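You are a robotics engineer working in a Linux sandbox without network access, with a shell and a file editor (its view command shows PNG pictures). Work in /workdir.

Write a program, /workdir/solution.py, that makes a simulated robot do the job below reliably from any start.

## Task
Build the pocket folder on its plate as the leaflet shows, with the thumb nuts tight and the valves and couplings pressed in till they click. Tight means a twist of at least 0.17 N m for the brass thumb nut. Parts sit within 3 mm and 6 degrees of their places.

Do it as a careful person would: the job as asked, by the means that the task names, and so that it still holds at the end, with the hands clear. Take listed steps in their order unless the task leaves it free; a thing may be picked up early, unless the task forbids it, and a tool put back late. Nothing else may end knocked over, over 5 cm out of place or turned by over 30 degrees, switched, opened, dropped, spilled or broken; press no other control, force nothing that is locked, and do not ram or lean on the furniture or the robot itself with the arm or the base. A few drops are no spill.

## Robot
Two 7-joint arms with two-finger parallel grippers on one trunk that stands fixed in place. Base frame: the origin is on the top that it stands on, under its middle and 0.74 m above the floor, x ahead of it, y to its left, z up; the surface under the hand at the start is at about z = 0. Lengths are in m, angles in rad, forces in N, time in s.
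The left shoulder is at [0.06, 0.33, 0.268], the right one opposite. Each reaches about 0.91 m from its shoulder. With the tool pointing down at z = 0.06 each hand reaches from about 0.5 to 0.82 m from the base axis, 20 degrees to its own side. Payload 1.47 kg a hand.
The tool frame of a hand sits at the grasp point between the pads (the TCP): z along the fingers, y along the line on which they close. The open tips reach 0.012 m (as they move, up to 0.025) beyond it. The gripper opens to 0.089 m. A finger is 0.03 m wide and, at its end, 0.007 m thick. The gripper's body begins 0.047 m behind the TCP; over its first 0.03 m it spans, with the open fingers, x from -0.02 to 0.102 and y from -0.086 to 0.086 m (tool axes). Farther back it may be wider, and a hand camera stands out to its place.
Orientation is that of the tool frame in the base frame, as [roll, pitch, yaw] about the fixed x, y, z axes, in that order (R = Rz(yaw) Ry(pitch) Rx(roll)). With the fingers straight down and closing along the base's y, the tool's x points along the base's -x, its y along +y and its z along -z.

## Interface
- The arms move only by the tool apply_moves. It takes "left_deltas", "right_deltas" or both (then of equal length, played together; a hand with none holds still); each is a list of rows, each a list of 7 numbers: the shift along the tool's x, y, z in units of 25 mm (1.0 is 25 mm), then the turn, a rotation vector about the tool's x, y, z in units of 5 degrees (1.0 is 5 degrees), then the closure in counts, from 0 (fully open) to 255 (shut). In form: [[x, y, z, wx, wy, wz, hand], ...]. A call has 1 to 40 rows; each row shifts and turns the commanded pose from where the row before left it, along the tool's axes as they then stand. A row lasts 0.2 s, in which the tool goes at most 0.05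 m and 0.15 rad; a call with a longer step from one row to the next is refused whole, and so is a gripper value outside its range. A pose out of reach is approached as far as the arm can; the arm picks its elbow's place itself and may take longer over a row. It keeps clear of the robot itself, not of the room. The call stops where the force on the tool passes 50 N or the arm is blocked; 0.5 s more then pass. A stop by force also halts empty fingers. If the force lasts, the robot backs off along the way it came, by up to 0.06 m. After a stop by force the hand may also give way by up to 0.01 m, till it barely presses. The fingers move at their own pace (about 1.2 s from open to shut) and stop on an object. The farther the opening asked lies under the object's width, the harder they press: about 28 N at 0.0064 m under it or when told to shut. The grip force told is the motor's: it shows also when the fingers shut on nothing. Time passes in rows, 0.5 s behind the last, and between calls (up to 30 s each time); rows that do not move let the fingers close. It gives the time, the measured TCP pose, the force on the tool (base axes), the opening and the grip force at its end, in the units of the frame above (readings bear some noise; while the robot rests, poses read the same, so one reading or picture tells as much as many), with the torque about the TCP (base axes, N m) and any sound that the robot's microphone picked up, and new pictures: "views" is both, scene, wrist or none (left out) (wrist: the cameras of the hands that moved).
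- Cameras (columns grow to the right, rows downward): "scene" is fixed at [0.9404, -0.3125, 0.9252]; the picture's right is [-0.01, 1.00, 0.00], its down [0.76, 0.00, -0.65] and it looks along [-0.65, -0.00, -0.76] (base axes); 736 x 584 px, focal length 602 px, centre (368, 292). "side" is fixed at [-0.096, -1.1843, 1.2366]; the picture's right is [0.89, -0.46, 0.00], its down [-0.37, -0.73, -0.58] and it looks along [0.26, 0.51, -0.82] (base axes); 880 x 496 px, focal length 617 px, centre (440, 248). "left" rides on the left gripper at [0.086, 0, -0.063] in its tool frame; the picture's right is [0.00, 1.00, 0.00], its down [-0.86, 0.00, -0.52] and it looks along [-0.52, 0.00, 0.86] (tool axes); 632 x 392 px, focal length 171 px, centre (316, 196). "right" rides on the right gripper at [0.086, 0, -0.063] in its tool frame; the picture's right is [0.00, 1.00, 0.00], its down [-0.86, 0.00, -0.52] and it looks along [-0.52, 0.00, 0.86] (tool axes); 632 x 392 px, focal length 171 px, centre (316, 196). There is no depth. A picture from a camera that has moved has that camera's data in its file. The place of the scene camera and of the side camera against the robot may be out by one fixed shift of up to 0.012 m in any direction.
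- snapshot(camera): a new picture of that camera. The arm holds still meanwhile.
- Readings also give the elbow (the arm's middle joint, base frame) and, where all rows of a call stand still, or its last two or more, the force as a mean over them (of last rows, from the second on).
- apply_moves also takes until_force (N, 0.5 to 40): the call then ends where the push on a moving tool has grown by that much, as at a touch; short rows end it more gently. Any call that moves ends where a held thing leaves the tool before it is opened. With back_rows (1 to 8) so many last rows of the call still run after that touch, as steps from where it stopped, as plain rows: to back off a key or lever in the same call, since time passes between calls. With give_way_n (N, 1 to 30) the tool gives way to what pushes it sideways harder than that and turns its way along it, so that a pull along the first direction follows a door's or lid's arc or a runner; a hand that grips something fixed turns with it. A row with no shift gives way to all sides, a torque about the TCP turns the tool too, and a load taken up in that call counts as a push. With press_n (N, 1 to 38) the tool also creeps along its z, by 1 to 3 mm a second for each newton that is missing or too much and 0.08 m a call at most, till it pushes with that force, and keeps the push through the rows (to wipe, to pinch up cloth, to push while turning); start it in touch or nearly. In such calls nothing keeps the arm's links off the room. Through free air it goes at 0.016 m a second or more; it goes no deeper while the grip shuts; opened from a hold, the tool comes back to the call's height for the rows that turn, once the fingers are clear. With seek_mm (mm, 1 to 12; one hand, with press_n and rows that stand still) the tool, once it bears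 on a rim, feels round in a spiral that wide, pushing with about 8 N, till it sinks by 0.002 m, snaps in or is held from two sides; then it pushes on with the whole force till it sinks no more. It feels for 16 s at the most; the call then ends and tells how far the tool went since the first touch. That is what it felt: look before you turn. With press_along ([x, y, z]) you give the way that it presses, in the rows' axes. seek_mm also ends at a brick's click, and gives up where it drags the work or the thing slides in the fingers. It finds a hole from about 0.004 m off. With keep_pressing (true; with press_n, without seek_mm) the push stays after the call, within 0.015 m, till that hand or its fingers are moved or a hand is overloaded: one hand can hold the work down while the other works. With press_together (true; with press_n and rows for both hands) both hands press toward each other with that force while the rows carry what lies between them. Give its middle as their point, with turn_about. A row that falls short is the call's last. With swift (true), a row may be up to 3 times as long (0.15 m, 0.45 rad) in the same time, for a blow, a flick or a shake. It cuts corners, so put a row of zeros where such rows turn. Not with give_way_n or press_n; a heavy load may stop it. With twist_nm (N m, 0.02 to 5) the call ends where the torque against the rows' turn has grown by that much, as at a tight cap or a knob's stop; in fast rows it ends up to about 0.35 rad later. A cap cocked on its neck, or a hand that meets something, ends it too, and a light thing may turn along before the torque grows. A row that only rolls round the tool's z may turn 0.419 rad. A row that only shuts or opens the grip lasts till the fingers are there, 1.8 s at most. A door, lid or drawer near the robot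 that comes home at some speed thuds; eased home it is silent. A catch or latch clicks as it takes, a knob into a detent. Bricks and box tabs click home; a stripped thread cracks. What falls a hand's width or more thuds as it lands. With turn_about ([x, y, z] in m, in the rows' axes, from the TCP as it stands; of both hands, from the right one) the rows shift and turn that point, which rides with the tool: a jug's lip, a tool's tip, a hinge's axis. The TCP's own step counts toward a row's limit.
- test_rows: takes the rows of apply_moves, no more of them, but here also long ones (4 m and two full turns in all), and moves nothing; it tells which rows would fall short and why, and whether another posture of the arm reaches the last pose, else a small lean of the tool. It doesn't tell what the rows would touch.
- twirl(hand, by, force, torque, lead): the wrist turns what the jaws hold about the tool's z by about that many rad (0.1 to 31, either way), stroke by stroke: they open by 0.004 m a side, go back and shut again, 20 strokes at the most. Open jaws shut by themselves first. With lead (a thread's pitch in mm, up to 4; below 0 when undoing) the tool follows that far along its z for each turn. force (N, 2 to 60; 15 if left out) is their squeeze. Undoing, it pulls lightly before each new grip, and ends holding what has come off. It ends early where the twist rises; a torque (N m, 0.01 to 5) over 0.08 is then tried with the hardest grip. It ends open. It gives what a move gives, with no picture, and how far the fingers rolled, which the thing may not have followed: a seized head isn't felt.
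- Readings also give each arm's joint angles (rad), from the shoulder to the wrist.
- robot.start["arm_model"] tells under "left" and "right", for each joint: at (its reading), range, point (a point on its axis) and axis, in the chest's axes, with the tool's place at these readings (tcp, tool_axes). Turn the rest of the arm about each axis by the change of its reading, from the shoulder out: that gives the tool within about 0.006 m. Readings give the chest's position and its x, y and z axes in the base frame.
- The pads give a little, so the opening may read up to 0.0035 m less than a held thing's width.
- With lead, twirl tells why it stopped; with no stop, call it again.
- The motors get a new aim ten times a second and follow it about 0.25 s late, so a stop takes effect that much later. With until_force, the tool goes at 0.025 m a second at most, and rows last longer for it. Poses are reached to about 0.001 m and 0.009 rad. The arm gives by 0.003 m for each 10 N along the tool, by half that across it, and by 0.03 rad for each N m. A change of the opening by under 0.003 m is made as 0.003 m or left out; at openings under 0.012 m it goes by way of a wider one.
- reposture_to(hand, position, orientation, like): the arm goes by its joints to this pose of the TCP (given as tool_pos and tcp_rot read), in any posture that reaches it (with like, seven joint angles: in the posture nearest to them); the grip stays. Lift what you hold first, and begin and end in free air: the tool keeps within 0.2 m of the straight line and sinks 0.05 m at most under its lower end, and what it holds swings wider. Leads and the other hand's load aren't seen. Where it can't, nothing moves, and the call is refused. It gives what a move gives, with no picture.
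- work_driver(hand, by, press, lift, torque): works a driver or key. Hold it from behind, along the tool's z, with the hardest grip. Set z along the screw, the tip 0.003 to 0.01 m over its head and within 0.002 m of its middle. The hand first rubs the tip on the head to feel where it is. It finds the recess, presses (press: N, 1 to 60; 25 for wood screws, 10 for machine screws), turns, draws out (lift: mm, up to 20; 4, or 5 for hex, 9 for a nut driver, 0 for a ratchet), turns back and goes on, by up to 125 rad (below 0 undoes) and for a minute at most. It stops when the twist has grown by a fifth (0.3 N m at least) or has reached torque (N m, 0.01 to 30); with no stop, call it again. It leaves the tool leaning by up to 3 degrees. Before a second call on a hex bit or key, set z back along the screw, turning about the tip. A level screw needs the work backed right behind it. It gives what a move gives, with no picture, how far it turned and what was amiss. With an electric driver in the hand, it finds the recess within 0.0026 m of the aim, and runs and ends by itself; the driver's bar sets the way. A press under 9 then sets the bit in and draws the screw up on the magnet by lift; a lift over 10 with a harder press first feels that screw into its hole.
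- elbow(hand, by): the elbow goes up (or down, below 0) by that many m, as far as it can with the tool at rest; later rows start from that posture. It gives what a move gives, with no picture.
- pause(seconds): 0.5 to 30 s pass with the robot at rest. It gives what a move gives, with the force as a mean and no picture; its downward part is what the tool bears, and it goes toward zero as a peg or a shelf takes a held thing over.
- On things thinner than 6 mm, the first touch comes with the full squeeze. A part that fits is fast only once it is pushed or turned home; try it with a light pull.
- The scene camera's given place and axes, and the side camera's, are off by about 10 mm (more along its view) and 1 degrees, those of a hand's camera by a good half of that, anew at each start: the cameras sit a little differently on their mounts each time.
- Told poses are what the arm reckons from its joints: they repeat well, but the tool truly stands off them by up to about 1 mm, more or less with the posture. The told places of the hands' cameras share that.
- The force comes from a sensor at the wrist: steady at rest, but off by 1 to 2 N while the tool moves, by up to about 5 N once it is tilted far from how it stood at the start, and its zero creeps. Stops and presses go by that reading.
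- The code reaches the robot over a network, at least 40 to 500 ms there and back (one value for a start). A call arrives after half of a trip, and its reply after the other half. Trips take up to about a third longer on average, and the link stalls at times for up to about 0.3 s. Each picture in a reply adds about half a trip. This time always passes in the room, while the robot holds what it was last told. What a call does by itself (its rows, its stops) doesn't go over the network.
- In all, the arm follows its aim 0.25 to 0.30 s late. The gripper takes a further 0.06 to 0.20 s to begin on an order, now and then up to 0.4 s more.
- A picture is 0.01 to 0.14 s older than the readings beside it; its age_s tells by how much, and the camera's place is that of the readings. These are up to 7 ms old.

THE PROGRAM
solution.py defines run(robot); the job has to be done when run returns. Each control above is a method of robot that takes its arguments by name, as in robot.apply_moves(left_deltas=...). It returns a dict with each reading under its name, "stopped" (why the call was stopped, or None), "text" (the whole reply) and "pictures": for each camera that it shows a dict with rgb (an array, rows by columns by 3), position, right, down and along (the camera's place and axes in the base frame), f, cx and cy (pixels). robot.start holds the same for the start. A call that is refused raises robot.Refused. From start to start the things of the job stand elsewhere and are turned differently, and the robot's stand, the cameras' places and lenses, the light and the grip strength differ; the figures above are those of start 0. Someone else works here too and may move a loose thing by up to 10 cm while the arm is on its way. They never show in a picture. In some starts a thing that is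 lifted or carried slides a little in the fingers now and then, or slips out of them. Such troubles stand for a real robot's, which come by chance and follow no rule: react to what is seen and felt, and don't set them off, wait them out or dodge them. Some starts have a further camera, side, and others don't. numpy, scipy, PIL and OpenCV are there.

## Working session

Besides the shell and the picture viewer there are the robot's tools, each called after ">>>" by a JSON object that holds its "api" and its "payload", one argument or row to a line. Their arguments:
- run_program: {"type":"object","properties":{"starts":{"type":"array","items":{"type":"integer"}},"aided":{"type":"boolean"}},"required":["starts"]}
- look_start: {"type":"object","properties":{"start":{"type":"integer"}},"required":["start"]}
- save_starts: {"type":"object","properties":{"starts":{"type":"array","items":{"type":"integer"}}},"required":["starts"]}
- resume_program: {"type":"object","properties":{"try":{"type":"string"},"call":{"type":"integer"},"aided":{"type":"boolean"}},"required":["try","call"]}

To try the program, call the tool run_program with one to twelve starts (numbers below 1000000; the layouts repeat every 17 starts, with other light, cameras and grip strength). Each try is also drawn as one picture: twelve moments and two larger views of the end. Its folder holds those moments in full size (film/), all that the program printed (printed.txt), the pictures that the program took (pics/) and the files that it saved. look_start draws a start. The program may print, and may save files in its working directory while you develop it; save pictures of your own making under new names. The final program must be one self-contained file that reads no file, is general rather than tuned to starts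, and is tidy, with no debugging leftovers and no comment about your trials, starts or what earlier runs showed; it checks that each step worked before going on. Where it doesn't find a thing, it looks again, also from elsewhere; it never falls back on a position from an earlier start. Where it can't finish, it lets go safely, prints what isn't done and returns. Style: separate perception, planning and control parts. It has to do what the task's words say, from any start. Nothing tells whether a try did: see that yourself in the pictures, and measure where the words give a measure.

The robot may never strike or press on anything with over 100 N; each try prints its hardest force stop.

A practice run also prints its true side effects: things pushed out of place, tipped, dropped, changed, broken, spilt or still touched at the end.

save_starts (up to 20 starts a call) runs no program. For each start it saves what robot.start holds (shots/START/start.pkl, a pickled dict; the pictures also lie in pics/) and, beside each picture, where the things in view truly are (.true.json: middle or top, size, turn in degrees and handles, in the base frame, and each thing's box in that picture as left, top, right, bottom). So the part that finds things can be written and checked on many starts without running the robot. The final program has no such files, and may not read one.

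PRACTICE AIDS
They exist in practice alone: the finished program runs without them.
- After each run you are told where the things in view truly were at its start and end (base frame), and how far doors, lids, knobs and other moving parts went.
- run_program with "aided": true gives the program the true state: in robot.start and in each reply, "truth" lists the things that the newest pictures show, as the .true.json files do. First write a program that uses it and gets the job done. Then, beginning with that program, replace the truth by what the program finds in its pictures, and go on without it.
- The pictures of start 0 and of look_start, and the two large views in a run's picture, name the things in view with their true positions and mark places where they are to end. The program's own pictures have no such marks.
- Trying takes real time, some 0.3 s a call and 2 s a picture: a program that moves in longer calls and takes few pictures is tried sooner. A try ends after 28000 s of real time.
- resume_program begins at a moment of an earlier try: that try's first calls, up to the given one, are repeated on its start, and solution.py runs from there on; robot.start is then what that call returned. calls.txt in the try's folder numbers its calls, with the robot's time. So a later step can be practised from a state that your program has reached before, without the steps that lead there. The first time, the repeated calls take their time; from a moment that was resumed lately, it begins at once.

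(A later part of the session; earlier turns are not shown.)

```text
truly, at the end (base frame, m): pocket template middle [0.642, 0.349, 0.013], turned -8.0 degrees; long folding bar middle [0.487, 0.434, 0.014], turned -86.0 degrees; air cylinder middle [0.179, 0.319, 0.015], turned 140.0 degrees; short folding bar middle [0.585, 0.479, 0.014], turned -152.0 degrees; air cylinder middle [0.154, 0.078, 0.015], turned 43.0 degrees; short folding bar middle [0.239, 0.469, 0.014], turned 40.0 degrees; air cylinder middle [-0.169, 0.029, 0.015], turned -132.0 degrees; long folding bar middle [0.316, 0.587, 0.014], turned -119.0 degrees; air cylinder middle [0.002, 0.167, 0.015], turned -125.0 degrees; air manifold middle [0.524, 0.614, 0.011], turned -38.0 degrees; brass thumb nut middle [0.051, -0.067, 0.007], turned -167.0 degrees; throttle valve middle [0.147, -0.002, 0.007], turned -68.0 degrees; brass thumb nut middle [0.117, -0.034, 0.007], turned -145.0 degrees; throttle valve middle [-0.037, -0.105, 0.007], turned -128.0 degrees; brass thumb nut middle [0.098, 0.251, 0.007], turned -43.0 degrees; throttle valve middle [0.207, 0.006, 0.007], turned -25.0 degrees
, -0.3, -0.2] w 0.0889 hardest press of base, trunk or arm so far: 44 N stops so far: 5, the hardest at 186 N
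85 195s r repos travel<look<look_at [ 709.5 -341.9  264.9] F [-0.2, -0.4, 0.0] w 0.0889 hardest press of base, trunk or arm so far: 44 N stops so far: 5, the hardest at 186 N
86 197s r repos travel<look<look_at [ 595.2 -261.1  147.3] F [0.0, -0.2, 0.1] w 0.0889 hardest press of base, trunk or arm so far: 44 N stops so far: 5, the hardest at 186 N
87 199s r apply look<look_at [ 595.6 -261.3  147.8] F [0.1, -0.1, 0.3] w 0.0889 hardest press of base, trunk or arm so far: 44 N stops so far: 5, the hardest at 186 N
88 snap right picture<view<look
89 203s r repos travel<look<look_at [ 479.8 -399.7  208.8] F [-0.1, 0.0, 0.1] w 0.0889 hardest press of base, trunk or arm so far: 44 N stops so far: 5, the hardest at 186 N
90 205s r repos travel<look<look_at [ 153.4 -278.2  126.7] F [0.0, -0.1, 0.2] w 0.0889 hardest press of base, trunk or arm so far: 44 N stops so far: 5, the hardest at 186 N
91 207s r apply look<look_at [ 153.9 -278.4  127.3] F [-0.1, -0.1, 0.0] w 0.0889 hardest press of base, trunk or arm so far: 44 N stops so far: 5, the hardest at 186 N
92 snap right picture<view<look
93 212s r repos travel<park<use [ 263.5 -494.9  262.7] F [-0.1, 0.3, -0.3] w 0.0889 hardest press of base, trunk or arm so far: 44 N stops so far: 5, the hardest at 186 N
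94 215s r repos travel<park<use [  49.8 -700.3  380.6] F [-0.1, -0.2, 0.0] w 0.0889 hardest press of base, trunk or arm so far: 44 N stops so far: 5, the hardest at 186 N
95 217s l repos travel<look<look_at [447.6 674.3 317.5] F [-0.6, -0.7, -0.7] w 0.0889 hardest press of base, trunk or arm so far: 44 N stops so far: 5, the hardest at 186 N
96 219s l repos travel<look<look_at [523.2 342.6 182.2] F [0.0, -1.0, -0.5] w 0.0889 hardest press of base, trunk or arm so far: 44 N stops so far: 5, the hardest at 186 N
97 221s l repos travel<look<look_at [249.8 108.9  85.1] F [-0.3, 0.2, 0.7] w 0.0889 hardest press of base, trunk or arm so far: 44 N stops so far: 5, the hardest at 186 N
98 222s l repos travel<look<look_at [ 71.8 110.5  78.9] F [-0.6, 0.9, 0.7] w 0.0889 hardest press of base, trunk or arm so far: 44 N stops so far: 5, the hardest at 186 N
99 224s l apply look<look_at<search [ 71.  109.9  78.8] F [-0.4, 1.2, 0.8] w 0.0889 hardest press of base, trunk or arm so far: 44 N stops so far: 5, the hardest at 186 N
100 snap left picture<view<look
found all False
lacks [('valve', 1)]
cpu 55 real 326 views 22

start 37: the program ran to its end; ended at 214 s after 97 calls; force stops 0; side effects: none; picture: runs/018_start37/film.png
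truly, at the start (base frame, m): pocket template middle [0.564, 0.542, 0.013], turned 70.0 degrees; long folding bar middle [0.029, 0.591, 0.014], turned -89.0 degrees; air cylinder middle [0.207, -0.118, 0.015], turned -65.0 degrees; short folding bar middle [0.225, 0.597, 0.014], turned -107.0 degrees; air cylinder middle [0.253, -0.289, 0.015], turned -13.0 degrees; short folding bar middle [0.003, 0.432, 0.014], turned -132.0 degrees; air cylinder middle [0.403, -0.308, 0.015], turned 141.0 degrees; long folding bar middle [0.384, 0.512, 0.014], turned -20.0 degrees; air cylinder middle [0.568, -0.088, 0.015], turned 95.0 degrees; air manifold middle [0.328, 0.692, 0.011], turned -161.0 degrees; brass thumb nut middle [0.196, -0.236, 0.007], turned 167.0 degrees; throttle valve middle [0.354, -0.213, 0.007], turned -57.0 degrees; brass thumb nut middle [0.183, -0.041, 0.007], turned -113.0 degrees; throttle valve middle [0.439, -0.015, 0.007], turned -6.0 degrees; brass thumb nut middle [0.086, 0.028, 0.007], turned 16.0 degrees; throttle valve middle [0.297, -0.204, 0.007], turned 145.0 degrees
truly, at the end (base frame, m): pocket template middle [0.564, 0.542, 0.013], turned 70.0 degrees; long folding bar middle [0.029, 0.591, 0.014], turned -89.0 degrees; air cylinder middle [0.207, -0.118, 0.015], turned -65.0 degrees; short folding bar middle [0.225, 0.597, 0.014], turned -107.0 degrees; air cylinder middle [0.253, -0.289, 0.015], turned -13.0 degrees; short folding bar middle [0.003, 0.432, 0.014], turned -132.0 degrees; air cylinder middle [0.403, -0.308, 0.015], turned 141.0 degrees; long folding bar middle [0.384, 0.512, 0.014], turned -20.0 degrees; air cylinder middle [0.568, -0.088, 0.015], turned 95.0 degrees; air manifold middle [0.328, 0.692,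 0.011], turned -161.0 degrees; brass thumb nut middle [0.196, -0.236, 0.007], turned 167.0 degrees; throttle valve middle [0.354, -0.213, 0.007], turned -57.0 degrees; brass thumb nut middle [0.183, -0.041, 0.007], turned -113.0 degrees; throttle valve middle [0.439, -0.015, 0.007], turned -6.0 degrees; brass thumb nut middle [0.086, 0.028, 0.007], turned 16.0 degrees; throttle valve middle [0.297, -0.204, 0.007], turned 145.0 degrees
s travel<look<look_at [556.7 574.9 149.4] F [0.1, -0.1, 0.1] w 0.0888
63 139s l apply look<look_at [557.2 579.5 149.1] F [0.1, -0.2, -0.1] w 0.0888
64 snap left picture<view<look
65 144s l repos travel<look<look_at [ 76.1 581.7 149.2] F [-0.1, 0.3, 0.0] w 0.0888
66 146s l apply look<look_at [ 76.5 582.  149.1] F [0.0, 0.0, -0.2] w 0.0888
67 snap left picture<view<look
68 153s l repos travel<look<look_at [723.4 500.7 149.2] F [0.0, 0.4, 0.2] w 0.0888
69 154s l apply look<look_at [723.1 500.6 149.1] F [0.2, 0.1, 0.0] w 0.0888
70 snap left picture<view<look
71 159s l repos travel<look<look_at [311.3 824.5 144.5] F [-0.2, 0.4, 0.3] w 0.0888
72 160s l repos travel<look<look_at [-130.2  706.2  198.4] F [-0.2, -0.1, 0.1] w 0.0888
73 162s l repos travel<look<look_at [-210.9  382.5  181.7] F [-0.1, 0.3, -0.4] w 0.0888
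74 164s l repos travel<look<look_at [-34.3 276.1 127. ] F [0.2, 0.1, 0.0] w 0.0888
75 165s l apply look<look_at [-34.3 276.2 126.9] F [-0.2, 0.2, -0.1] w 0.0888
76 snap left picture<view<look
77 170s l repos travel<look<look_at [-208.6  479.1  225.5] F [0.1, 0.2, -0.1] w 0.0888
78 173s l repos travel<look<look_at [176.3 796.4 149.1] F [-0.1, -0.2, 0.0] w 0.0888
79 175s l apply look<look_at [178.7 796.5 149.3] F [0.2, -0.1, 0.1] w 0.0888
80 snap left picture<view<look
81 180s l repos travel<look<look_at [683.9 659.9 148.5] F [0.1, 0.1, 0.3] w 0.0888
82 182s l apply look<look_at [682.7 660.6 148.8] F [0.0, 0.1, -0.2] w 0.0888
83 snap left picture<view<look
84 186s l repos travel<park<use [ 49.4 700.  380.1] F [0.1, 0.0, 0.0] w 0.0888
85 189s r repos travel<look<look_at [ 263.3 -494.8  265.5] F [-0.5, 0.1, 0.2] w 0.0888
86 192s r repos travel<look<look_at [ 154.6 -277.9  127.1] F [0.3, -0.1, -0.9] w 0.0888
87 194s r apply look<look_at [ 153.7 -277.8  126.9] F [0.2, -0.1, -0.8] w 0.0888
88 snap right picture<view<look
89 198s r repos travel<look<look_at [ 499.  -236.1  148.3] F [0.2, 1.1, 0.5] w 0.0888
90 200s r apply look<look_at [ 498.7 -235.8  148.2] F [0.2, 1.0, 0.5] w 0.0888
91 snap right picture<view<look
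92 205s r repos travel<look<look_at [ 418.5 -435.9  147.9] F [0.1, 0.9, 0.6] w 0.0888
93 206s r apply look<look_at [ 418.8 -435.7  147.9] F [0.1, 1.0, 0.7] w 0.0888
94 snap right picture<view<look
95 212s r repos travel<look<look_at [ 329.8 -229.1   77.9] F [-0.6, 0.1, 0.0] w 0.0888
96 213s r apply look<look_at<search [ 329.8 -229.2   78. ] F [-0.4, 0.1, 0.1] w 0.0888
97 snap right picture<view<look
found all True
lacks []
cpu 53 real 304 views 25

start 38: the program ran to its end; ended at 226 s after 106 calls; force stops 0; side effects: none; picture: runs/018_start38/film.png
truly, at the start (base frame, m): pocket template middle [0.447, 0.594, 0.013], turned -159.0 degrees; long folding bar middle [0.094, 0.476, 0.014], turned -98.0 degrees; air cylinder middle [0.215, -0.061, 0.015], turned 91.0 degrees; short folding bar middle [0.099, 0.652, 0.014], turned -27.0 degrees; air cylinder middle [0.501, 0.212, 0.015], turned -94.0 degrees; short folding bar middle [0.311, 0.802, 0.014], turned -173.0 degrees; air cylinder middle [0.278, 0.089, 0.015], turned 120.0 degrees; long folding bar middle [0.213, 0.71, 0.014], turned -95.0 degrees; air cylinder middle [0.474, -0.178, 0.015], turned -170.0 degrees; air manifold middle [0.472, 0.791, 0.011], turned -99.0 degrees; brass thumb nut middle [0.088, -0.115, 0.007], turned 16.0 degrees; throttle valve middle [0.609, 0.031, 0.007], turned -74.0 degrees; brass thumb nut middle [0.131, 0.166, 0.007], turned -114.0 degrees; throttle valve middle [0.518, 0.159, 0.007], turned -167.0 degrees; brass thumb nut middle [0.176, -0.229, 0.007], turned 152.0 degrees; throttle valve middle [0.155, 0.024, 0.007], turned -110.0 degrees
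truly, at the end (base frame, m): pocket template middle [0.447, 0.594, 0.013], turned -159.0 degrees; long folding bar middle [0.094, 0.476, 0.014], turned -98.0 degrees; air cylinder middle [0.215, -0.061, 0.015], turned 91.0 degrees; short folding bar middle [0.099, 0.652, 0.014], turned -27.0 degrees; air cylinder middle [0.501, 0.212, 0.015], turned -94.0 degrees; short folding bar middle [0.311, 0.802, 0.014], turned -173.0 degrees; air cylinder middle [0.278, 0.089, 0.015], turned 120.0 degrees; long folding bar middle [0.213, 0.71, 0.014], turned -95.0 degrees; air cylinder middle [0.474, -0.178, 0.015], turned -170.0 degrees; air manifold middle [0.472, 0.791, 0.011], turned -99.0 degrees; brass thumb nut middle [0.088, -0.115, 0.007], turned 16.0 degrees; throttle valve middle [0.609, 0.031, 0.007], turned -74.0 degrees; brass thumb nut middle [0.131, 0.166, 0.007], turned -114.0 degrees; throttle valve middle [0.518, 0.159, 0.007], turned -167.0 degrees; brass thumb nut middle [0.176, -0.229, 0.007], turned 152.0 degrees; throttle valve middle [0.155, 0.024, 0.007], turned -110.0 degrees
422.1] F [1.7, 4.9, 1.7] w 0.0888
73 157s l repos travel<look<look_at [752.5  -9.4 386.5] F [-0.5, 4.9, -1.3] w 0.0888
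74 159s l repos travel<look<look_at [726.7 -43.6 127.8] F [0.8, 4.2, -0.7] w 0.0888
75 161s l apply look<look_at [726.5 -43.7 126.9] F [0.9, 4.2, -0.4] w 0.0888
76 snap left picture<view<look
77 166s l repos travel<look<look_at [439.5 104.  256.1] F [1.4, 2.1, 1.2] w 0.0888
78 169s l repos travel<look<look_at [496.8 518.7 163.8] F [0.8, 0.4, 0.6] w 0.0888
79 170s l repos travel<look<look_at [161.1 840.4 149.1] F [-0.4, -1.2, 0.5] w 0.0888
80 172s l apply look<look_at [161.3 840.8 149.1] F [0.6, -1.3, -0.1] w 0.0888
81 snap left picture<view<look
82 178s l repos travel<look<look_at [464.5 324.1 104.2] F [0.0, -1.3, -0.3] w 0.0888
83 181s l repos travel<look<look_at [ 81.6   1.  148.6] F [0.3, -0.9, 0.3] w 0.0888
84 182s l apply look<look_at [ 81.5   0.9 148.8] F [0.0, -0.7, 0.4] w 0.0888
85 snap left picture<view<look
86 186s l repos travel<look<look_at [193.5 363.5 127. ] F [-1.5, -3.0, -1.4] w 0.0888
87 188s l apply look<look_at [194.4 363.5 127.2] F [-1.5, -3.0, -1.5] w 0.0888
88 snap left picture<view<look
89 194s l repos travel<look<look_at [480.9 838.4 149.1] F [1.8, 2.6, 1.3] w 0.0888
90 195s l apply look<look_at [481.  838.3 149.1] F [1.6, 2.7, 1.3] w 0.0888
91 snap left picture<view<look
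92 199s l repos travel<park<use [ 49.9 699.8 380.2] F [0.1, 0.7, -0.3] w 0.0888
93 202s r repos travel<look<look_at [ 350.2 -620.2  243.5] F [-0.4, -0.4, -0.2] w 0.0888
94 204s r repos travel<look<look_at [ 477.2 -300.3  147.7] F [0.1, -0.1, 0.0] w 0.0888
95 206s r apply look<look_at [ 475.6 -300.5  147.5] F [-0.1, -0.4, -0.3] w 0.0888
96 snap right picture<view<look
97 210s r repos travel<look<look_at [ 679.9 -201.3  148.5] F [0.2, -0.1, -0.1] w 0.0888
98 212s r apply look<look_at [ 679.7 -201.5  147.9] F [-0.2, -0.1, -0.2] w 0.0888
99 snap right picture<view<look
100 217s r repos travel<park<use [ 467.2 -654.   255.9] F [-0.1, 0.2, -0.1] w 0.0888
101 219s r repos travel<park<use [  50.7 -700.5  379.2] F [0.1, 0.1, -0.2] w 0.0888
102 221s l repos travel<look<look_at [336.7 528.7 161. ] F [-0.7, -1.8, -1.4] w 0.0888
103 224s l repos travel<look<look_at [296.9 174.4 104.1] F [-0.6, -1.8, -0.3] w 0.0888
104 225s l repos travel<look<look_at [226.9  98.8  79.1] F [0.4, -1.0, 0.0] w 0.0888
105 226s l apply look<look_at<search [227.2  98.9  79.2] F [0.1, -0.8, 0.0] w 0.0888
106 snap left picture<view<look
found all True
lacks []
cpu 58 real 309 views 25

start 39: the program ran to its end; ended at 231 s after 106 calls; force stops 0; side effects: none; picture: runs/018_start39/film.png
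truly, at the start (base frame, m): pocket template middle [0.439, 0.036, 0.013], turned 27.0 degrees; long folding bar middle [0.091, -0.041, 0.014], turned 102.0 degrees; air cylinder middle [0.133, -0.67, 0.015], turned 22.0 degrees; short folding bar middle [0.264, 0.02, 0.014], turned 105.0 degrees; air cylinder middle [0.322, -0.57, 0.015], turned -120.0 degrees; short folding bar middle [0.102, 0.078, 0.014], turned -23.0 degrees; air cylinder middle [0.323, -0.716, 0.015], turned 162.0 degrees; long folding bar middle [0.267, 0.095, 0.014], turned 172.0 degrees; air cylinder middle [0.228, -0.85, 0.015], turned 92.0 degrees; air manifold middle [0.376, 0.204, 0.011], turned -178.0 degrees; brass thumb nut middle [0.086, -0.418, 0.007], turned -32.0 degrees; throttle valve middle [0.526, -0.586, 0.007], turned 172.0 degrees; brass thumb nut middle [0.119, -0.54, 0.007], turned -118.0 degrees; throttle valve middle [0.246, -0.781, 0.007], turned 165.0 degrees; brass thumb nut middle [0.15, -0.468, 0.007], turned -161.0 degrees; throttle valve middle [0.411, -0.505, 0.007], turned -117.0 degrees
truly, at the end (base frame, m): pocket template middle [0.439, 0.036, 0.013], turned 27.0 degrees; long folding bar middle [0.091, -0.041, 0.014], turned 102.0 degrees; air cylinder middle [0.133, -0.67, 0.015], turned 22.0 degrees; short folding bar middle [0.264, 0.02, 0.014], turned 105.0 degrees; air cylinder middle [0.322, -0.57, 0.015], turned -120.0 degrees; short folding bar middle [0.102, 0.078, 0.014], turned -23.0 degrees; air cylinder middle [0.323, -0.716, 0.015], turned 162.0 degrees; long folding bar middle [0.267, 0.095, 0.014], turned 172.0 degrees; air cylinder middle [0.228, -0.85, 0.015], turned 92.0 degrees; air manifold middle [0.376, 0.204, 0.011],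 turned -178.0 degrees; brass thumb nut middle [0.086, -0.418, 0.007], turned -32.0 degrees; throttle valve middle [0.526, -0.586, 0.007], turned 172.0 degrees; brass thumb nut middle [0.119, -0.54, 0.007], turned -118.0 degrees; throttle valve middle [0.246, -0.781, 0.007], turned 165.0 degrees; brass thumb nut middle [0.15, -0.468, 0.007], turned -161.0 degrees; throttle valve middle [0.411, -0.505, 0.007], turned -117.0 degrees
k<look_at [ 644.2 -660.5  148.2] F [-0.3, -0.2, -0.3] w 0.0888
74 snap right picture<view<look
75 162s r repos travel<look<look_at [ 231.2 -860.3  202.4] F [-0.6, -0.5, -0.8] w 0.0888
76 164s r repos travel<look<look_at [-138.9 -708.9  230.5] F [-0.4, 0.6, 0.1] w 0.0888
77 167s r repos travel<look<look_at [ -74.6 -277.4  126.9] F [0.2, 0.0, -0.3] w 0.0888
78 169s r apply look<look_at [ -73.2 -276.9  127.1] F [0.1, 0.3, -0.5] w 0.0888
79 snap right picture<view<look
80 173s r repos travel<look<look_at [-222.5 -694.5  218.6] F [-0.1, -0.1, -0.5] w 0.0888
81 175s r repos travel<look<look_at [ 117.7 -920.1  190.5] F [0.4, 0.1, 0.2] w 0.0888
82 176s r repos travel<look<look_at [ 565.4 -818.1  148. ] F [0.5, 0.4, -0.6] w 0.0888
83 178s r apply look<look_at [ 564.5 -819.1  148.3] F [-0.1, -0.2, -0.2] w 0.0888
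84 snap right picture<view<look
85 183s r repos travel<look<look_at [ 362.5 -877.6   97.1] F [-0.4, -0.1, -0.3] w 0.0888
86 186s r repos travel<look<look_at [ 155.4 -860.9  148.5] F [-0.1, -0.1, -0.3] w 0.0888
87 187s r apply look<look_at [ 155.6 -860.9  148.4] F [-0.5, 0.0, -0.1] w 0.0888
88 snap right picture<view<look
89 193s r repos travel<look<look_at [ 437.9 -430.1  117.5] F [-0.6, -0.3, -0.1] w 0.0888
90 196s r repos travel<look<look_at [ 207.3 -100.7  183.2] F [0.3, 0.4, 0.0] w 0.0888
91 199s r repos travel<look<look_at [ 21.   75.3 148.3] F [-0.4, -0.2, 0.0] w 0.0888
92 200s r apply look<look_at [ 21.2  75.4 148.2] F [0.0, 0.1, 0.3] w 0.0888
93 snap right picture<view<look
94 205s r repos travel<look<look_at [415.8 -47.3 161.2] F [-0.2, -0.1, 0.1] w 0.0888
95 207s r repos travel<look<look_at [ 536.  -482.5  183.1] F [0.4, -0.5, -0.2] w 0.0888
96 208s r repos travel<look<look_at [ 519.  -640.7  149.2] F [-0.6, -0.9, -0.3] w 0.0888
97 210s r apply look<look_at [ 519.1 -641.8  148.5] F [-0.6, -0.3, -0.4] w 0.0888
98 snap right picture<view<look
99 217s r repos travel<look<look_at [ 193.2 -362.8  126.8] F [0.3, -0.5, 0.2] w 0.0888
100 218s r apply look<look_at [ 193.2 -362.9  126.9] F [-0.3, -0.4, -0.2] w 0.0888
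101 snap right picture<view<look
102 224s r repos travel<park<use [  49.5 -700.4  379.7] F [-0.5, -0.5, -0.3] w 0.0888
103 227s l repos travel<look<look_at [365.7 606.9 252.5] F [0.0, -0.1, 0.0] w 0.0888
104 229s l repos travel<look<look_at [475.1 260.8 148.3] F [-0.1, 0.2, -0.1] w 0.0888
105 231s l apply look<look_at [475.1 261.5 148.6] F [-0.2, 0.2, 0.0] w 0.0888
106 snap left picture<view<look
found all True
lacks []
cpu 54 real 307 views 24

start 40: the program ran to its end; ended at 185 s after 80 calls; force stops 0; side effects: none; picture: runs/018_start40/film.png
truly, at the start (base frame, m): pocket template middle [0.359, 0.603, 0.013], turned 155.0 degrees; long folding bar middle [0.096, 0.576, 0.014], turned -76.0 degrees; air cylinder middle [0.308, 0.025, 0.015], turned -128.0 degrees; short folding bar middle [0.206, 0.592, 0.014], turned 160.0 degrees; air cylinder middle [0.04, -0.157, 0.015], turned 66.0 degrees; short folding bar middle [0.125, 0.781, 0.014], turned 0.0 degrees; air cylinder middle [0.29, -0.204, 0.015], turned -69.0 degrees; long folding bar middle [0.181, 0.685, 0.014], turned 157.0 degrees; air cylinder middle [0.544, -0.181, 0.015], turned -122.0 degrees; air manifold middle [0.315, 0.819, 0.011], turned -147.0 degrees; brass thumb nut middle [0.24, -0.105, 0.007], turned 140.0 degrees; throttle valve middle [0.52, 0.274, 0.007], turned -171.0 degrees; brass thumb nut middle [0.124, 0.015, 0.007], turned -6.0 degrees; throttle valve middle [0.57, -0.017, 0.007], turned 153.0 degrees; brass thumb nut middle [0.346, -0.084, 0.007], turned -76.0 degrees; throttle valve middle [0.511, 0.035, 0.007], turned -27.0 degrees
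truly, at the end (base frame, m): pocket template middle [0.359, 0.603, 0.013], turned 155.0 degrees; long folding bar middle [0.096, 0.576, 0.014], turned -76.0 degrees; air cylinder middle [0.308, 0.025, 0.015], turned -128.0 degrees; short folding bar middle [0.206, 0.592, 0.014], turned 160.0 degrees; air cylinder middle [0.04, -0.157, 0.015], turned 66.0 degrees; short folding bar middle [0.125, 0.781, 0.014], turned 0.0 degrees; air cylinder middle [0.29, -0.204, 0.015], turned -69.0 degrees; long folding bar middle [0.181, 0.685, 0.014], turned 157.0 degrees; air cylinder middle [0.544, -0.181, 0.015], turned -122.0 degrees; air manifold middle [0.315, 0.819, 0.011], turned -147.0 degrees; brass thumb nut middle [0.24, -0.105, 0.007], turned 140.0 degrees; throttle valve middle [0.52, 0.274, 0.007], turned -171.0 degrees; brass thumb nut middle [0.124, 0.015, 0.007], turned -6.0 degrees; throttle valve middle [0.57, -0.017, 0.007], turned 153.0 degrees; brass thumb nut middle [0.346, -0.084, 0.007], turned -76.0 degrees; throttle valve middle [0.511, 0.035, 0.007], turned -27.0 degrees
use [  50.5 -700.1  380.1] F [-0.2, 0.0, -0.1] w 0.0889
48 115s l repos travel<look<look_at [458.8 755.8 149. ] F [0.2, -0.2, 0.1] w 0.0889
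49 116s l apply look<look_at [458.2 755.8 149. ] F [0.2, -0.3, 0.1] w 0.0889
50 snap left picture<view<look
51 122s l repos travel<look<look_at [  3.8 700.9 149. ] F [0.2, -0.3, -0.1] w 0.0889
52 124s l apply look<look_at [  3.  700.1 148.8] F [0.3, -0.3, -0.2] w 0.0889
53 snap left picture<view<look
54 129s l repos travel<look<look_at [-174.9  407.6  194.8] F [0.5, -0.3, 0.1] w 0.0889
55 131s l repos travel<look<look_at [-33.  276.7 127.5] F [-0.2, -0.4, -0.2] w 0.0889
56 132s l apply look<look_at [-33.7 276.1 127.7] F [-0.1, -0.3, -0.4] w 0.0889
57 snap left picture<view<look
58 137s l repos travel<park<use [-184.4  423.9  266.4] F [0.2, -0.3, -0.3] w 0.0889
59 140s l repos travel<park<use [ 49.6 699.5 380.1] F [0.0, -0.2, -0.1] w 0.0889
60 143s r repos travel<look<look_at [-253.7 -497.8  176.4] F [-0.4, -0.7, 0.2] w 0.0889
61 146s r repos travel<look<look_at [-180.4 -116.3  135.1] F [-0.2, 0.0, -0.1] w 0.0889
62 147s r repos travel<look<look_at [-165.8  -80.4  126.4] F [-0.8, -0.2, -0.2] w 0.0889
63 148s r apply look<look_at [-165.7  -80.8  126.4] F [-0.5, 0.0, -0.3] w 0.0889
64 snap right picture<view<look
65 154s r repos travel<look<look_at [-257.3 -316.2  142.1] F [-0.3, 0.3, -0.4] w 0.0889
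66 156s r repos travel<look<look_at [-169.4 -635.2  136.6] F [-0.5, 0.9, -0.6] w 0.0889
67 157s r repos travel<look<look_at [ 199.  -751.8  130.8] F [-0.1, 0.6, -0.4] w 0.0889
68 159s r repos travel<look<look_at [ 543.4 -479.6  131.8] F [-0.2, 0.0, 0.0] w 0.0889
69 162s r repos travel<look<look_at [520.2  -0.3 147.8] F [-0.3, -0.4, 0.1] w 0.0889
70 164s r apply look<look_at [520.1   1.7 147.7] F [-0.3, -0.6, 0.3] w 0.0889
71 snap right picture<view<look
72 170s r repos travel<park<use [ 484.8 -568.2  288.7] F [-0.6, 0.1, -0.4] w 0.0889
73 173s r repos travel<park<use [  49.6 -700.1  379.6] F [-0.5, -0.1, 0.1] w 0.0889
74 175s l repos travel<look<look_at [407.4 815.5 304.8] F [-0.4, -0.4, 0.2] w 0.0889
75 176s l repos travel<look<look_at [762.9 619.5 148.9] F [0.0, -0.2, 0.3] w 0.0889
76 178s l apply look<look_at [764.  619.3 148.9] F [-0.1, 0.0, 0.3] w 0.0889
77 snap left picture<view<look
78 182s l repos travel<look<look_at [282.2 939.9 149.6] F [0.3, -0.1, 0.6] w 0.0889
79 184s l apply look<look_at [282.6 939.7 149.1] F [-0.1, 0.2, 0.0] w 0.0889
80 snap left picture<view<look
found all True
lacks []
cpu 49 real 273 views 20

start 41: the program ran to its end; ended at 215 s after 92 calls; force stops 0; side effects: none; picture: runs/018_start41/film.png
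truly, at the start (base frame, m): pocket template middle [0.432, 0.644, 0.013], turned -171.0 degrees; long folding bar middle [0.19, 0.769, 0.014], turned 160.0 degrees; air cylinder middle [0.29, -0.038, 0.015], turned 106.0 degrees; short folding bar middle [0.34, 0.807, 0.014], turned -31.0 degrees; air cylinder middle [0.153, -0.207, 0.015], turned -100.0 degrees; short folding bar middle [0.293, 0.705, 0.014], turned 147.0 degrees; air cylinder middle [0.332, -0.107, 0.015], turned -102.0 degrees; long folding bar middle [0.103, 0.537, 0.014], turned -66.0 degrees; air cylinder middle [0.434, -0.142, 0.015], turned 172.0 degrees; air manifold middle [0.29, 0.589, 0.011], turned 93.0 degrees; brass thumb nut middle [0.136, 0.181, 0.007], turned -65.0 degrees; throttle valve middle [0.075, 0.072, 0.007], turned 96.0 degrees; brass thumb nut middle [0.207, -0.149, 0.007], turned 56.0 degrees; throttle valve middle [0.314, 0.051, 0.007], turned 142.0 degrees; brass thumb nut middle [0.145, -0.094, 0.007], turned 89.0 degrees; throttle valve middle [0.045, 0.199, 0.007], turned 176.0 degrees
truly, at the end (base frame, m): pocket template middle [0.432, 0.644, 0.013], turned -171.0 degrees; long folding bar middle [0.19, 0.769, 0.014], turned 160.0 degrees; air cylinder middle [0.29, -0.038, 0.015], turned 106.0 degrees; short folding bar middle [0.34, 0.807, 0.014], turned -31.0 degrees; air cylinder middle [0.153, -0.207, 0.015], turned -100.0 degrees; short folding bar middle [0.293, 0.705, 0.014], turned 147.0 degrees; air cylinder middle [0.332, -0.107, 0.015], turned -102.0 degrees; long folding bar middle [0.103, 0.537, 0.014], turned -66.0 degrees; air cylinder middle [0.434, -0.142, 0.015], turned 172.0 degrees; air manifold middle [0.29, 0.589, 0.011], turned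 93.0 degrees; brass thumb nut middle [0.136, 0.181, 0.007], turned -65.0 degrees; throttle valve middle [0.075, 0.072, 0.007], turned 96.0 degrees; brass thumb nut middle [0.207, -0.149, 0.007], turned 56.0 degrees; throttle valve middle [0.314, 0.051, 0.007], turned 142.0 degrees; brass thumb nut middle [0.145, -0.094, 0.007], turned 89.0 degrees; throttle valve middle [0.045, 0.199, 0.007], turned 176.0 degrees
1] w 0.0889
57 snap left picture<view<look
58 130s l repos travel<look<look_at [-164.1  532.   175.8] F [-0.3, 0.1, 0.1] w 0.0889
59 132s l repos travel<look<look_at [ 82.  780.  148.4] F [0.2, -0.3, 0.0] w 0.0889
60 135s l apply look<look_at [ 83.6 780.5 148.3] F [0.0, -0.5, -0.2] w 0.0889
61 snap left picture<view<look
62 140s l repos travel<look<look_at [375.  828.  116.3] F [-0.1, -0.2, -0.2] w 0.0889
63 142s l repos travel<look<look_at [717.3 637.8 148.6] F [0.0, -0.5, 0.0] w 0.0889
64 144s l apply look<look_at [717.1 639.  148.7] F [0.1, -0.2, -0.2] w 0.0889
65 snap left picture<view<look
66 150s l repos travel<look<look_at [434.2 573.1 158.1] F [-0.1, 0.0, 0.3] w 0.0889
67 153s l repos travel<look<look_at [318.8 144.1 189.8] F [-0.5, 0.1, 0.2] w 0.0889
68 155s l repos travel<look<look_at [ -2.6 141.  148.5] F [0.3, 0.1, 0.0] w 0.0889
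69 157s l apply look<look_at [ -2.6 139.8 148.4] F [-0.1, 0.0, 0.1] w 0.0889
70 snap left picture<view<look
71 161s l repos travel<look<look_at [155.2 277.8 126.9] F [0.0, 0.0, 0.5] w 0.0889
72 163s l apply look<look_at [155.  278.  126.7] F [0.0, 0.0, 0.3] w 0.0889
73 snap left picture<view<look
74 169s l repos travel<look<look_at [477.9 -41.3 148.6] F [-0.3, 0.2, 0.2] w 0.0889
75 171s l apply look<look_at [477.8 -41.  148.4] F [-0.3, 0.1, 0.2] w 0.0889
76 snap left picture<view<look
77 177s l repos travel<look<look_at [374.7 515.1 160.1] F [-0.2, 0.0, 0.1] w 0.0889
78 179s l repos travel<look<look_at [ -4.  741.1 148.6] F [0.1, 0.2, 0.0] w 0.0889
79 182s l apply look<look_at [ -4.  741.8 148.5] F [0.0, 0.3, 0.1] w 0.0889
80 snap left picture<view<look
81 187s l repos travel<look<look_at [460.6 804.5 148.7] F [0.1, 0.0, 0.1] w 0.0889
82 189s l apply look<look_at [462.3 803.3 148.6] F [0.3, 0.3, 0.3] w 0.0889
83 snap left picture<view<look
84 194s l repos travel<park<use [ 50.2 699.6 380.4] F [0.2, 0.1, 0.2] w 0.0889
85 198s r repos travel<look<look_at [ 399.4 -502.8  212.7] F [-0.2, -0.3, 0.2] w 0.0889
86 201s r repos travel<look<look_at [321.4 -80.9 148.2] F [0.0, -0.1, 0.1] w 0.0889
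87 202s r apply look<look_at [321.4 -80.9 148.2] F [0.0, -0.1, 0.0] w 0.0889
88 snap right picture<view<look
89 211s r repos travel<look<look_at [  54.8 -146.3  125.5] F [0.0, 0.0, 0.4] w 0.0889
90 214s r repos travel<look<look_at [ -75.9 -220.8  148.5] F [-0.1, 0.3, 0.2] w 0.0889
91 215s r apply look<look_at [ -75.8 -220.7  148.4] F [0.0, 0.1, 0.4] w 0.0889
92 snap right picture<view<look
found all True
lacks []
cpu 54 real 302 views 24

start 42: the program ran to its end; ended at 208 s after 95 calls; force stops 0; side effects: none; picture: runs/018_start42/film.png
truly, at the start (base frame, m): pocket template middle [0.471, 0.521, 0.013], turned -178.0 degrees; long folding bar middle [0.267, 0.514, 0.014], turned 0.0 degrees; air cylinder middle [0.074, 0.118, 0.015], turned 114.0 degrees; short folding bar middle [0.068, 0.46, 0.014], turned -89.0 degrees; air cylinder middle [0.257, -0.164, 0.015], turned -139.0 degrees; short folding bar middle [0.068, 0.538, 0.014], turned -70.0 degrees; air cylinder middle [0.308, -0.063, 0.015], turned -179.0 degrees; long folding bar middle [0.223, 0.599, 0.014], turned 137.0 degrees; air cylinder middle [0.512, -0.281, 0.015], turned 98.0 degrees; air manifold middle [0.423, 0.66, 0.011], turned -38.0 degrees; brass thumb nut middle [0.155, 0.292, 0.007], turned -157.0 degrees; throttle valve middle [0.374, -0.209, 0.007], turned 131.0 degrees; brass thumb nut middle [0.61, -0.128, 0.007], turned -31.0 degrees; throttle valve middle [0.099, -0.153, 0.007], turned 82.0 degrees; brass thumb nut middle [0.303, -0.252, 0.007], turned 173.0 degrees; throttle valve middle [0.504, 0.12, 0.007], turned -79.0 degrees
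truly, at the end (base frame, m): pocket template middle [0.471, 0.521, 0.013], turned -178.0 degrees; long folding bar middle [0.267, 0.514, 0.014], turned 0.0 degrees; air cylinder middle [0.074, 0.118, 0.015], turned 114.0 degrees; short folding bar middle [0.068, 0.46, 0.014], turned -89.0 degrees; air cylinder middle [0.257, -0.164, 0.015], turned -139.0 degrees; short folding bar middle [0.068, 0.538, 0.014], turned -70.0 degrees; air cylinder middle [0.308, -0.063, 0.015], turned -179.0 degrees; long folding bar middle [0.223, 0.599, 0.014], turned 137.0 degrees; air cylinder middle [0.512, -0.281, 0.015], turned 98.0 degrees; air manifold middle [0.423, 0.66, 0.011], turned -38.0 degrees; brass thumb nut middle [0.155, 0.292, 0.007], turned -157.0 degrees; throttle valve middle [0.374, -0.209, 0.007], turned 131.0 degrees; brass thumb nut middle [0.61, -0.128, 0.007], turned -31.0 degrees; throttle valve middle [0.099, -0.153, 0.007], turned 82.0 degrees; brass thumb nut middle [0.303, -0.252, 0.007], turned 173.0 degrees; throttle valve middle [0.504, 0.12, 0.007], turned -79.0 degrees
<look_at [249.5 809.7 125.7] F [0.0, -0.2, 0.0] w 0.0889
61 134s l repos travel<look<look_at [620.8 526.  149. ] F [-0.7, -0.4, -0.3] w 0.0889
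62 136s l apply look<look_at [621.9 524.5 148.7] F [-0.6, -0.5, -0.1] w 0.0889
63 snap left picture<view<look
64 140s l repos travel<look<look_at [ 99.2 635.7 148.1] F [-0.3, -0.2, -0.3] w 0.0889
65 142s l apply look<look_at [100.2 636.4 148.7] F [0.1, -0.2, -0.3] w 0.0889
66 snap left picture<view<look
67 147s l repos travel<look<look_at [-74.  361.  126.9] F [-0.1, -0.1, -0.3] w 0.0889
68 148s l apply look<look_at [-74.4 361.5 126.9] F [-0.2, -0.3, -0.3] w 0.0889
69 snap left picture<view<look
70 152s l repos travel<look<look_at [-58.3 629.1 115.3] F [0.1, 0.1, 0.2] w 0.0889
71 153s l repos travel<look<look_at [363.1 760.  149.3] F [0.0, -0.9, 0.1] w 0.0889
72 155s l apply look<look_at [362.4 760.4 148.8] F [-0.2, -0.5, 0.0] w 0.0889
73 snap left picture<view<look
74 160s l repos travel<look<look_at [764.5 497.6 148.5] F [-0.5, -0.3, -0.3] w 0.0889
75 162s l apply look<look_at [764.6 498.1 148.4] F [-0.6, -0.2, -0.3] w 0.0889
76 snap left picture<view<look
77 166s l repos travel<look<look_at [440.3 769.  132.2] F [-0.2, -0.2, -0.1] w 0.0889
78 169s l repos travel<look<look_at [ 76.1 741.7 149. ] F [-0.3, -0.5, 0.1] w 0.0889
79 171s l apply look<look_at [ 75.6 741.2 149. ] F [-0.4, -0.4, 0.1] w 0.0889
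80 snap left picture<view<look
81 177s l repos travel<park<use [ 50.1 700.1 380.5] F [-0.5, 0.1, -0.3] w 0.0889
82 181s r repos travel<look<look_at [ 262.5 -495.1  265.5] F [-0.2, -0.7, 0.2] w 0.0889
83 184s r repos travel<look<look_at [ 153.2 -278.3  127. ] F [-1.0, -0.5, -0.1] w 0.0889
84 185s r apply look<look_at [ 153.4 -278.3  127.2] F [-1.1, -0.4, -0.1] w 0.0889
85 snap right picture<view<look
86 189s r repos travel<look<look_at [ 539.3 -235.7  147.9] F [0.4, -0.6, 0.4] w 0.0889
87 190s r apply look<look_at [ 539.2 -235.6  147.9] F [0.5, -0.5, 0.3] w 0.0889
88 snap right picture<view<look
89 196s r repos travel<look<look_at [ 419.2 -435.2  147.8] F [-0.1, 0.1, 0.2] w 0.0889
90 197s r apply look<look_at [ 419.2 -435.5  147.9] F [0.0, 0.1, 0.3] w 0.0889
91 snap right picture<view<look
92 203s r repos travel<look<look_at [ 361.1 -142.7  172.4] F [-0.1, -0.5, -0.1] w 0.0889
93 205s r repos travel<look<look_at [ 81.9  -0.6 148. ] F [-0.5, -0.8, -0.4] w 0.0889
94 207s r apply look<look_at [ 81.3   0.1 147.8] F [-0.3, -0.7, -0.3] w 0.0889
95 snap right picture<view<look
found all True
lacks []
cpu 58 real 307 views 25
```

```bash
cd /workdir; ls; ls src dev runs; wc -l src/*.py; cat solution.py; cat dev/hooks.py dev/lib.py dev/rl.py
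```

```text
bak
data
dev
pics
runs
shots
solution.py
src
start0
dev:
__pycache__
ba_parts.py
ba_parts2.py
ba_pins.py
ba_plate.pkl
ba_plate.py
ba_plate14.pkl
ba_plate14.py
base.py
carve.py
core.py
crops.py
data.py
ex.py
hooks.py
lib.py
look.py
mont.py
p1.py
p2.py
poses_left.pkl
poses_right.pkl
rl.py
show.py
t1.py
t2.py
t3.py
t4.py
t5.py
t6.py
t7.py
t8.py
v.py

runs:
002_start3
003_start3
004_start3
005_start3
006_start3
007_start3
008_start3
009_start3
010_start3
011_start3
012_start3
013_start17
013_start18
013_start19
013_start20
014_start21
014_start22
014_start23
014_start24
014_start25
014_start26
014_start27
014_start28
014_start29
014_start30
014_start31
014_start32
015_start33
016_start20
017_start20
018_start34
018_start35
018_start36
018_start37
018_start38
018_start39
018_start40
018_start41
018_start42

src:
a_geometry.py
b_models.py
c1_views.py
c2_things.py
c3_scene.py
d1_robot.py
d2_paths.py
d3_transfers.py
e1_hand.py
e2_rig.py
  258 src/a_geometry.py
  272 src/b_models.py
  301 src/c1_views.py
  121 src/c2_things.py
  123 src/c3_scene.py
  104 src/d1_robot.py
  158 src/d2_paths.py
  227 src/d3_transfers.py
  125 src/e1_hand.py
  162 src/e2_rig.py
 1851 total
exec(open('/workdir/dev/hooks.py').read())
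def job(robot):
    rig=Rig(robot); rig.find_fixtures(); sc=rig.scene
    for _ in range(14):
        spot=sc.next_spot(sc.plate.middle,0.63,SIDES[rig.active])
        if spot is None: break
        v=rig.look_at(spot,0.24)
        if v: sc.observe(v)
    print('found all',rig.search(KINDS,sc.plate.middle))
    print('lacks',[(k.name,k.count-len(sc.sure(k))) for k in KINDS if len(sc.sure(k))<k.count])
run=logged(job)
# development only: logs calls and views
exec(open('/workdir/dev/lib.py').read())
import traceback,inspect
LOG=dict(views=[],marks=[]); CALLS=[int(os.environ.get('CALL0',0))]; T0=time.time()
def who():
    names=[f.function for f in inspect.stack()[2:9] if f.filename.startswith('/workdir/src') and not f.function.startswith(('_play','_note','<','move','_follow','go_by'))]
    return '<'.join(names[:3])
class Proxy:
    def __init__(s,r): s._r=r; s.start=r.start; s.Refused=r.Refused
    def __getattr__(s,n):
        f=getattr(s._r,n)
        def g(**k):
            CALLS[0]+=1
            try: o=f(**k)
            except s.Refused as e: print(CALLS[0],'REFUSED',n,who(),e); raise
            side=k.get('hand') or k.get('camera') or ('left' if 'left_deltas' in k else 'right')
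            if 'truth' in o and o['truth']: LOG['truth']=o['truth']
            if n=='test_rows': return o
            if n=='snapshot': print(CALLS[0],'snap',side,who()); return o
            extra=[l for l in o['text'].split('\n') if not l.startswith(('left_','right_','chest','clock')) and 'joints allow' not in l]
            print('%d %.0fs %s %s %s'%(CALLS[0],o['clock'],side[0],n[:5],who()),np.round(np.array(o[side+'_tool_pos'])*1000,1),'F',o[side+'_contact_force'],'w',o[side+'_grip_width'],*[e[:110] for e in extra])
            return o
        return g
_view=Rig.view; _init=View.__init__
def init(s,picture,tool,opening,balls,correction):
    _init(s,picture,tool,opening,balls,correction); s.raw=dict(call=CALLS[0],picture=picture,tool=tool,opening=opening,balls=balls)
View.__init__=init
def view(s,hand):
    v=_view(s,hand); v.raw.update(side=hand.side,tag=who(),held=hand.held and (hand.held.kind.name,hand.held.pose.copy()),state=state(s)); LOG['views'].append(v.raw); return v
Rig.view=view
def state(rig):
    sc=rig.scene; return dict(plate=sc.plate and sc.plate.pose,leaflet=sc.leaflet and sc.leaflet.pose,loose=[(t.kind.name,t.pose,t.evidence,t.pixel,t.support) for t in sc.loose],fitted=[(t.kind.name,t.pose) for t in sc.fitted],corr={k:h.correction for k,h in rig.hands.items()},ground=np.array(sc.ground))
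RIGS=[]; _rinit=Rig.__init__
def rinit(s,robot): _rinit(s,robot); RIGS.append(s)
Rig.__init__=rinit
def dump(robot):
    sys.stdout.flush()
    LOG['start']={k:v for k,v in robot.start.items() if k!='pictures'}; LOG['end']=state(RIGS[-1]); LOG['mount']={k:h.mount for k,h in RIGS[-1].hands.items()}
    pickle.dump(LOG,open('log.pkl','wb')); print('cpu %.0f real %.0f views %d'%(time.process_time(),time.time()-T0,len(LOG['views'])))
def logged(job):
    def run(robot):
        try: job(Proxy(robot))
        except Exception: traceback.print_exc(file=sys.stdout)
        finally: dump(robot)
    return run
import glob,pickle,sys,time,json,os
for _f in sorted(glob.glob('/workdir/src/*.py')): exec(compile(open(_f).read(),_f,'exec'))
from PIL import Image
np.set_printoptions(precision=4,suppress=True,linewidth=200)
def save(a,p): Image.fromarray(np.clip(a,0,255).astype(np.uint8)).save(p)
def tile(ims,n):
    ims=list(ims)
    while len(ims)%n: ims.append(ims[0]*0)
    return np.vstack([np.hstack(ims[i:i+n]) for i in range(0,len(ims),n)])
# loads run logs
exec(open('/workdir/dev/data.py').read())
KN={k.name:k for k in KINDS}
def rundir(n,s=None): return sorted(glob.glob('/workdir/runs/%03d_start%s'%(n,'*' if s is None else s)))[0]
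def runlog(d):
    L=pickle.load(open(d+'/log.pkl','rb')); V=[]
    for r in L['views']:
        v=View(r['picture'],r['tool'],r['opening'],r['balls'],L['end']['corr'][r['side']]); v.__dict__.update(side=r['side'],tag=r['tag'],call=r['call'],held=r['held'],state=r['state']); V.append(v)
    return L,V
def scene_of(L,st):
    arms={s:Linkage(s,L['start']) for s in SIDES}; sc=Scene([a.shoulder for a in arms.values()])
    sc.plate=Body(PLATE,st['plate']); sc.leaflet=Body(LEAFLET,st['leaflet'])
    sc.loose=[Thing(KN[n],*r) for n,*r in st['loose']]; sc.fitted=[Thing(KN[n],T) for n,T in st['fitted']]; sc.ground=list(st['ground'])
    return sc,arms
```

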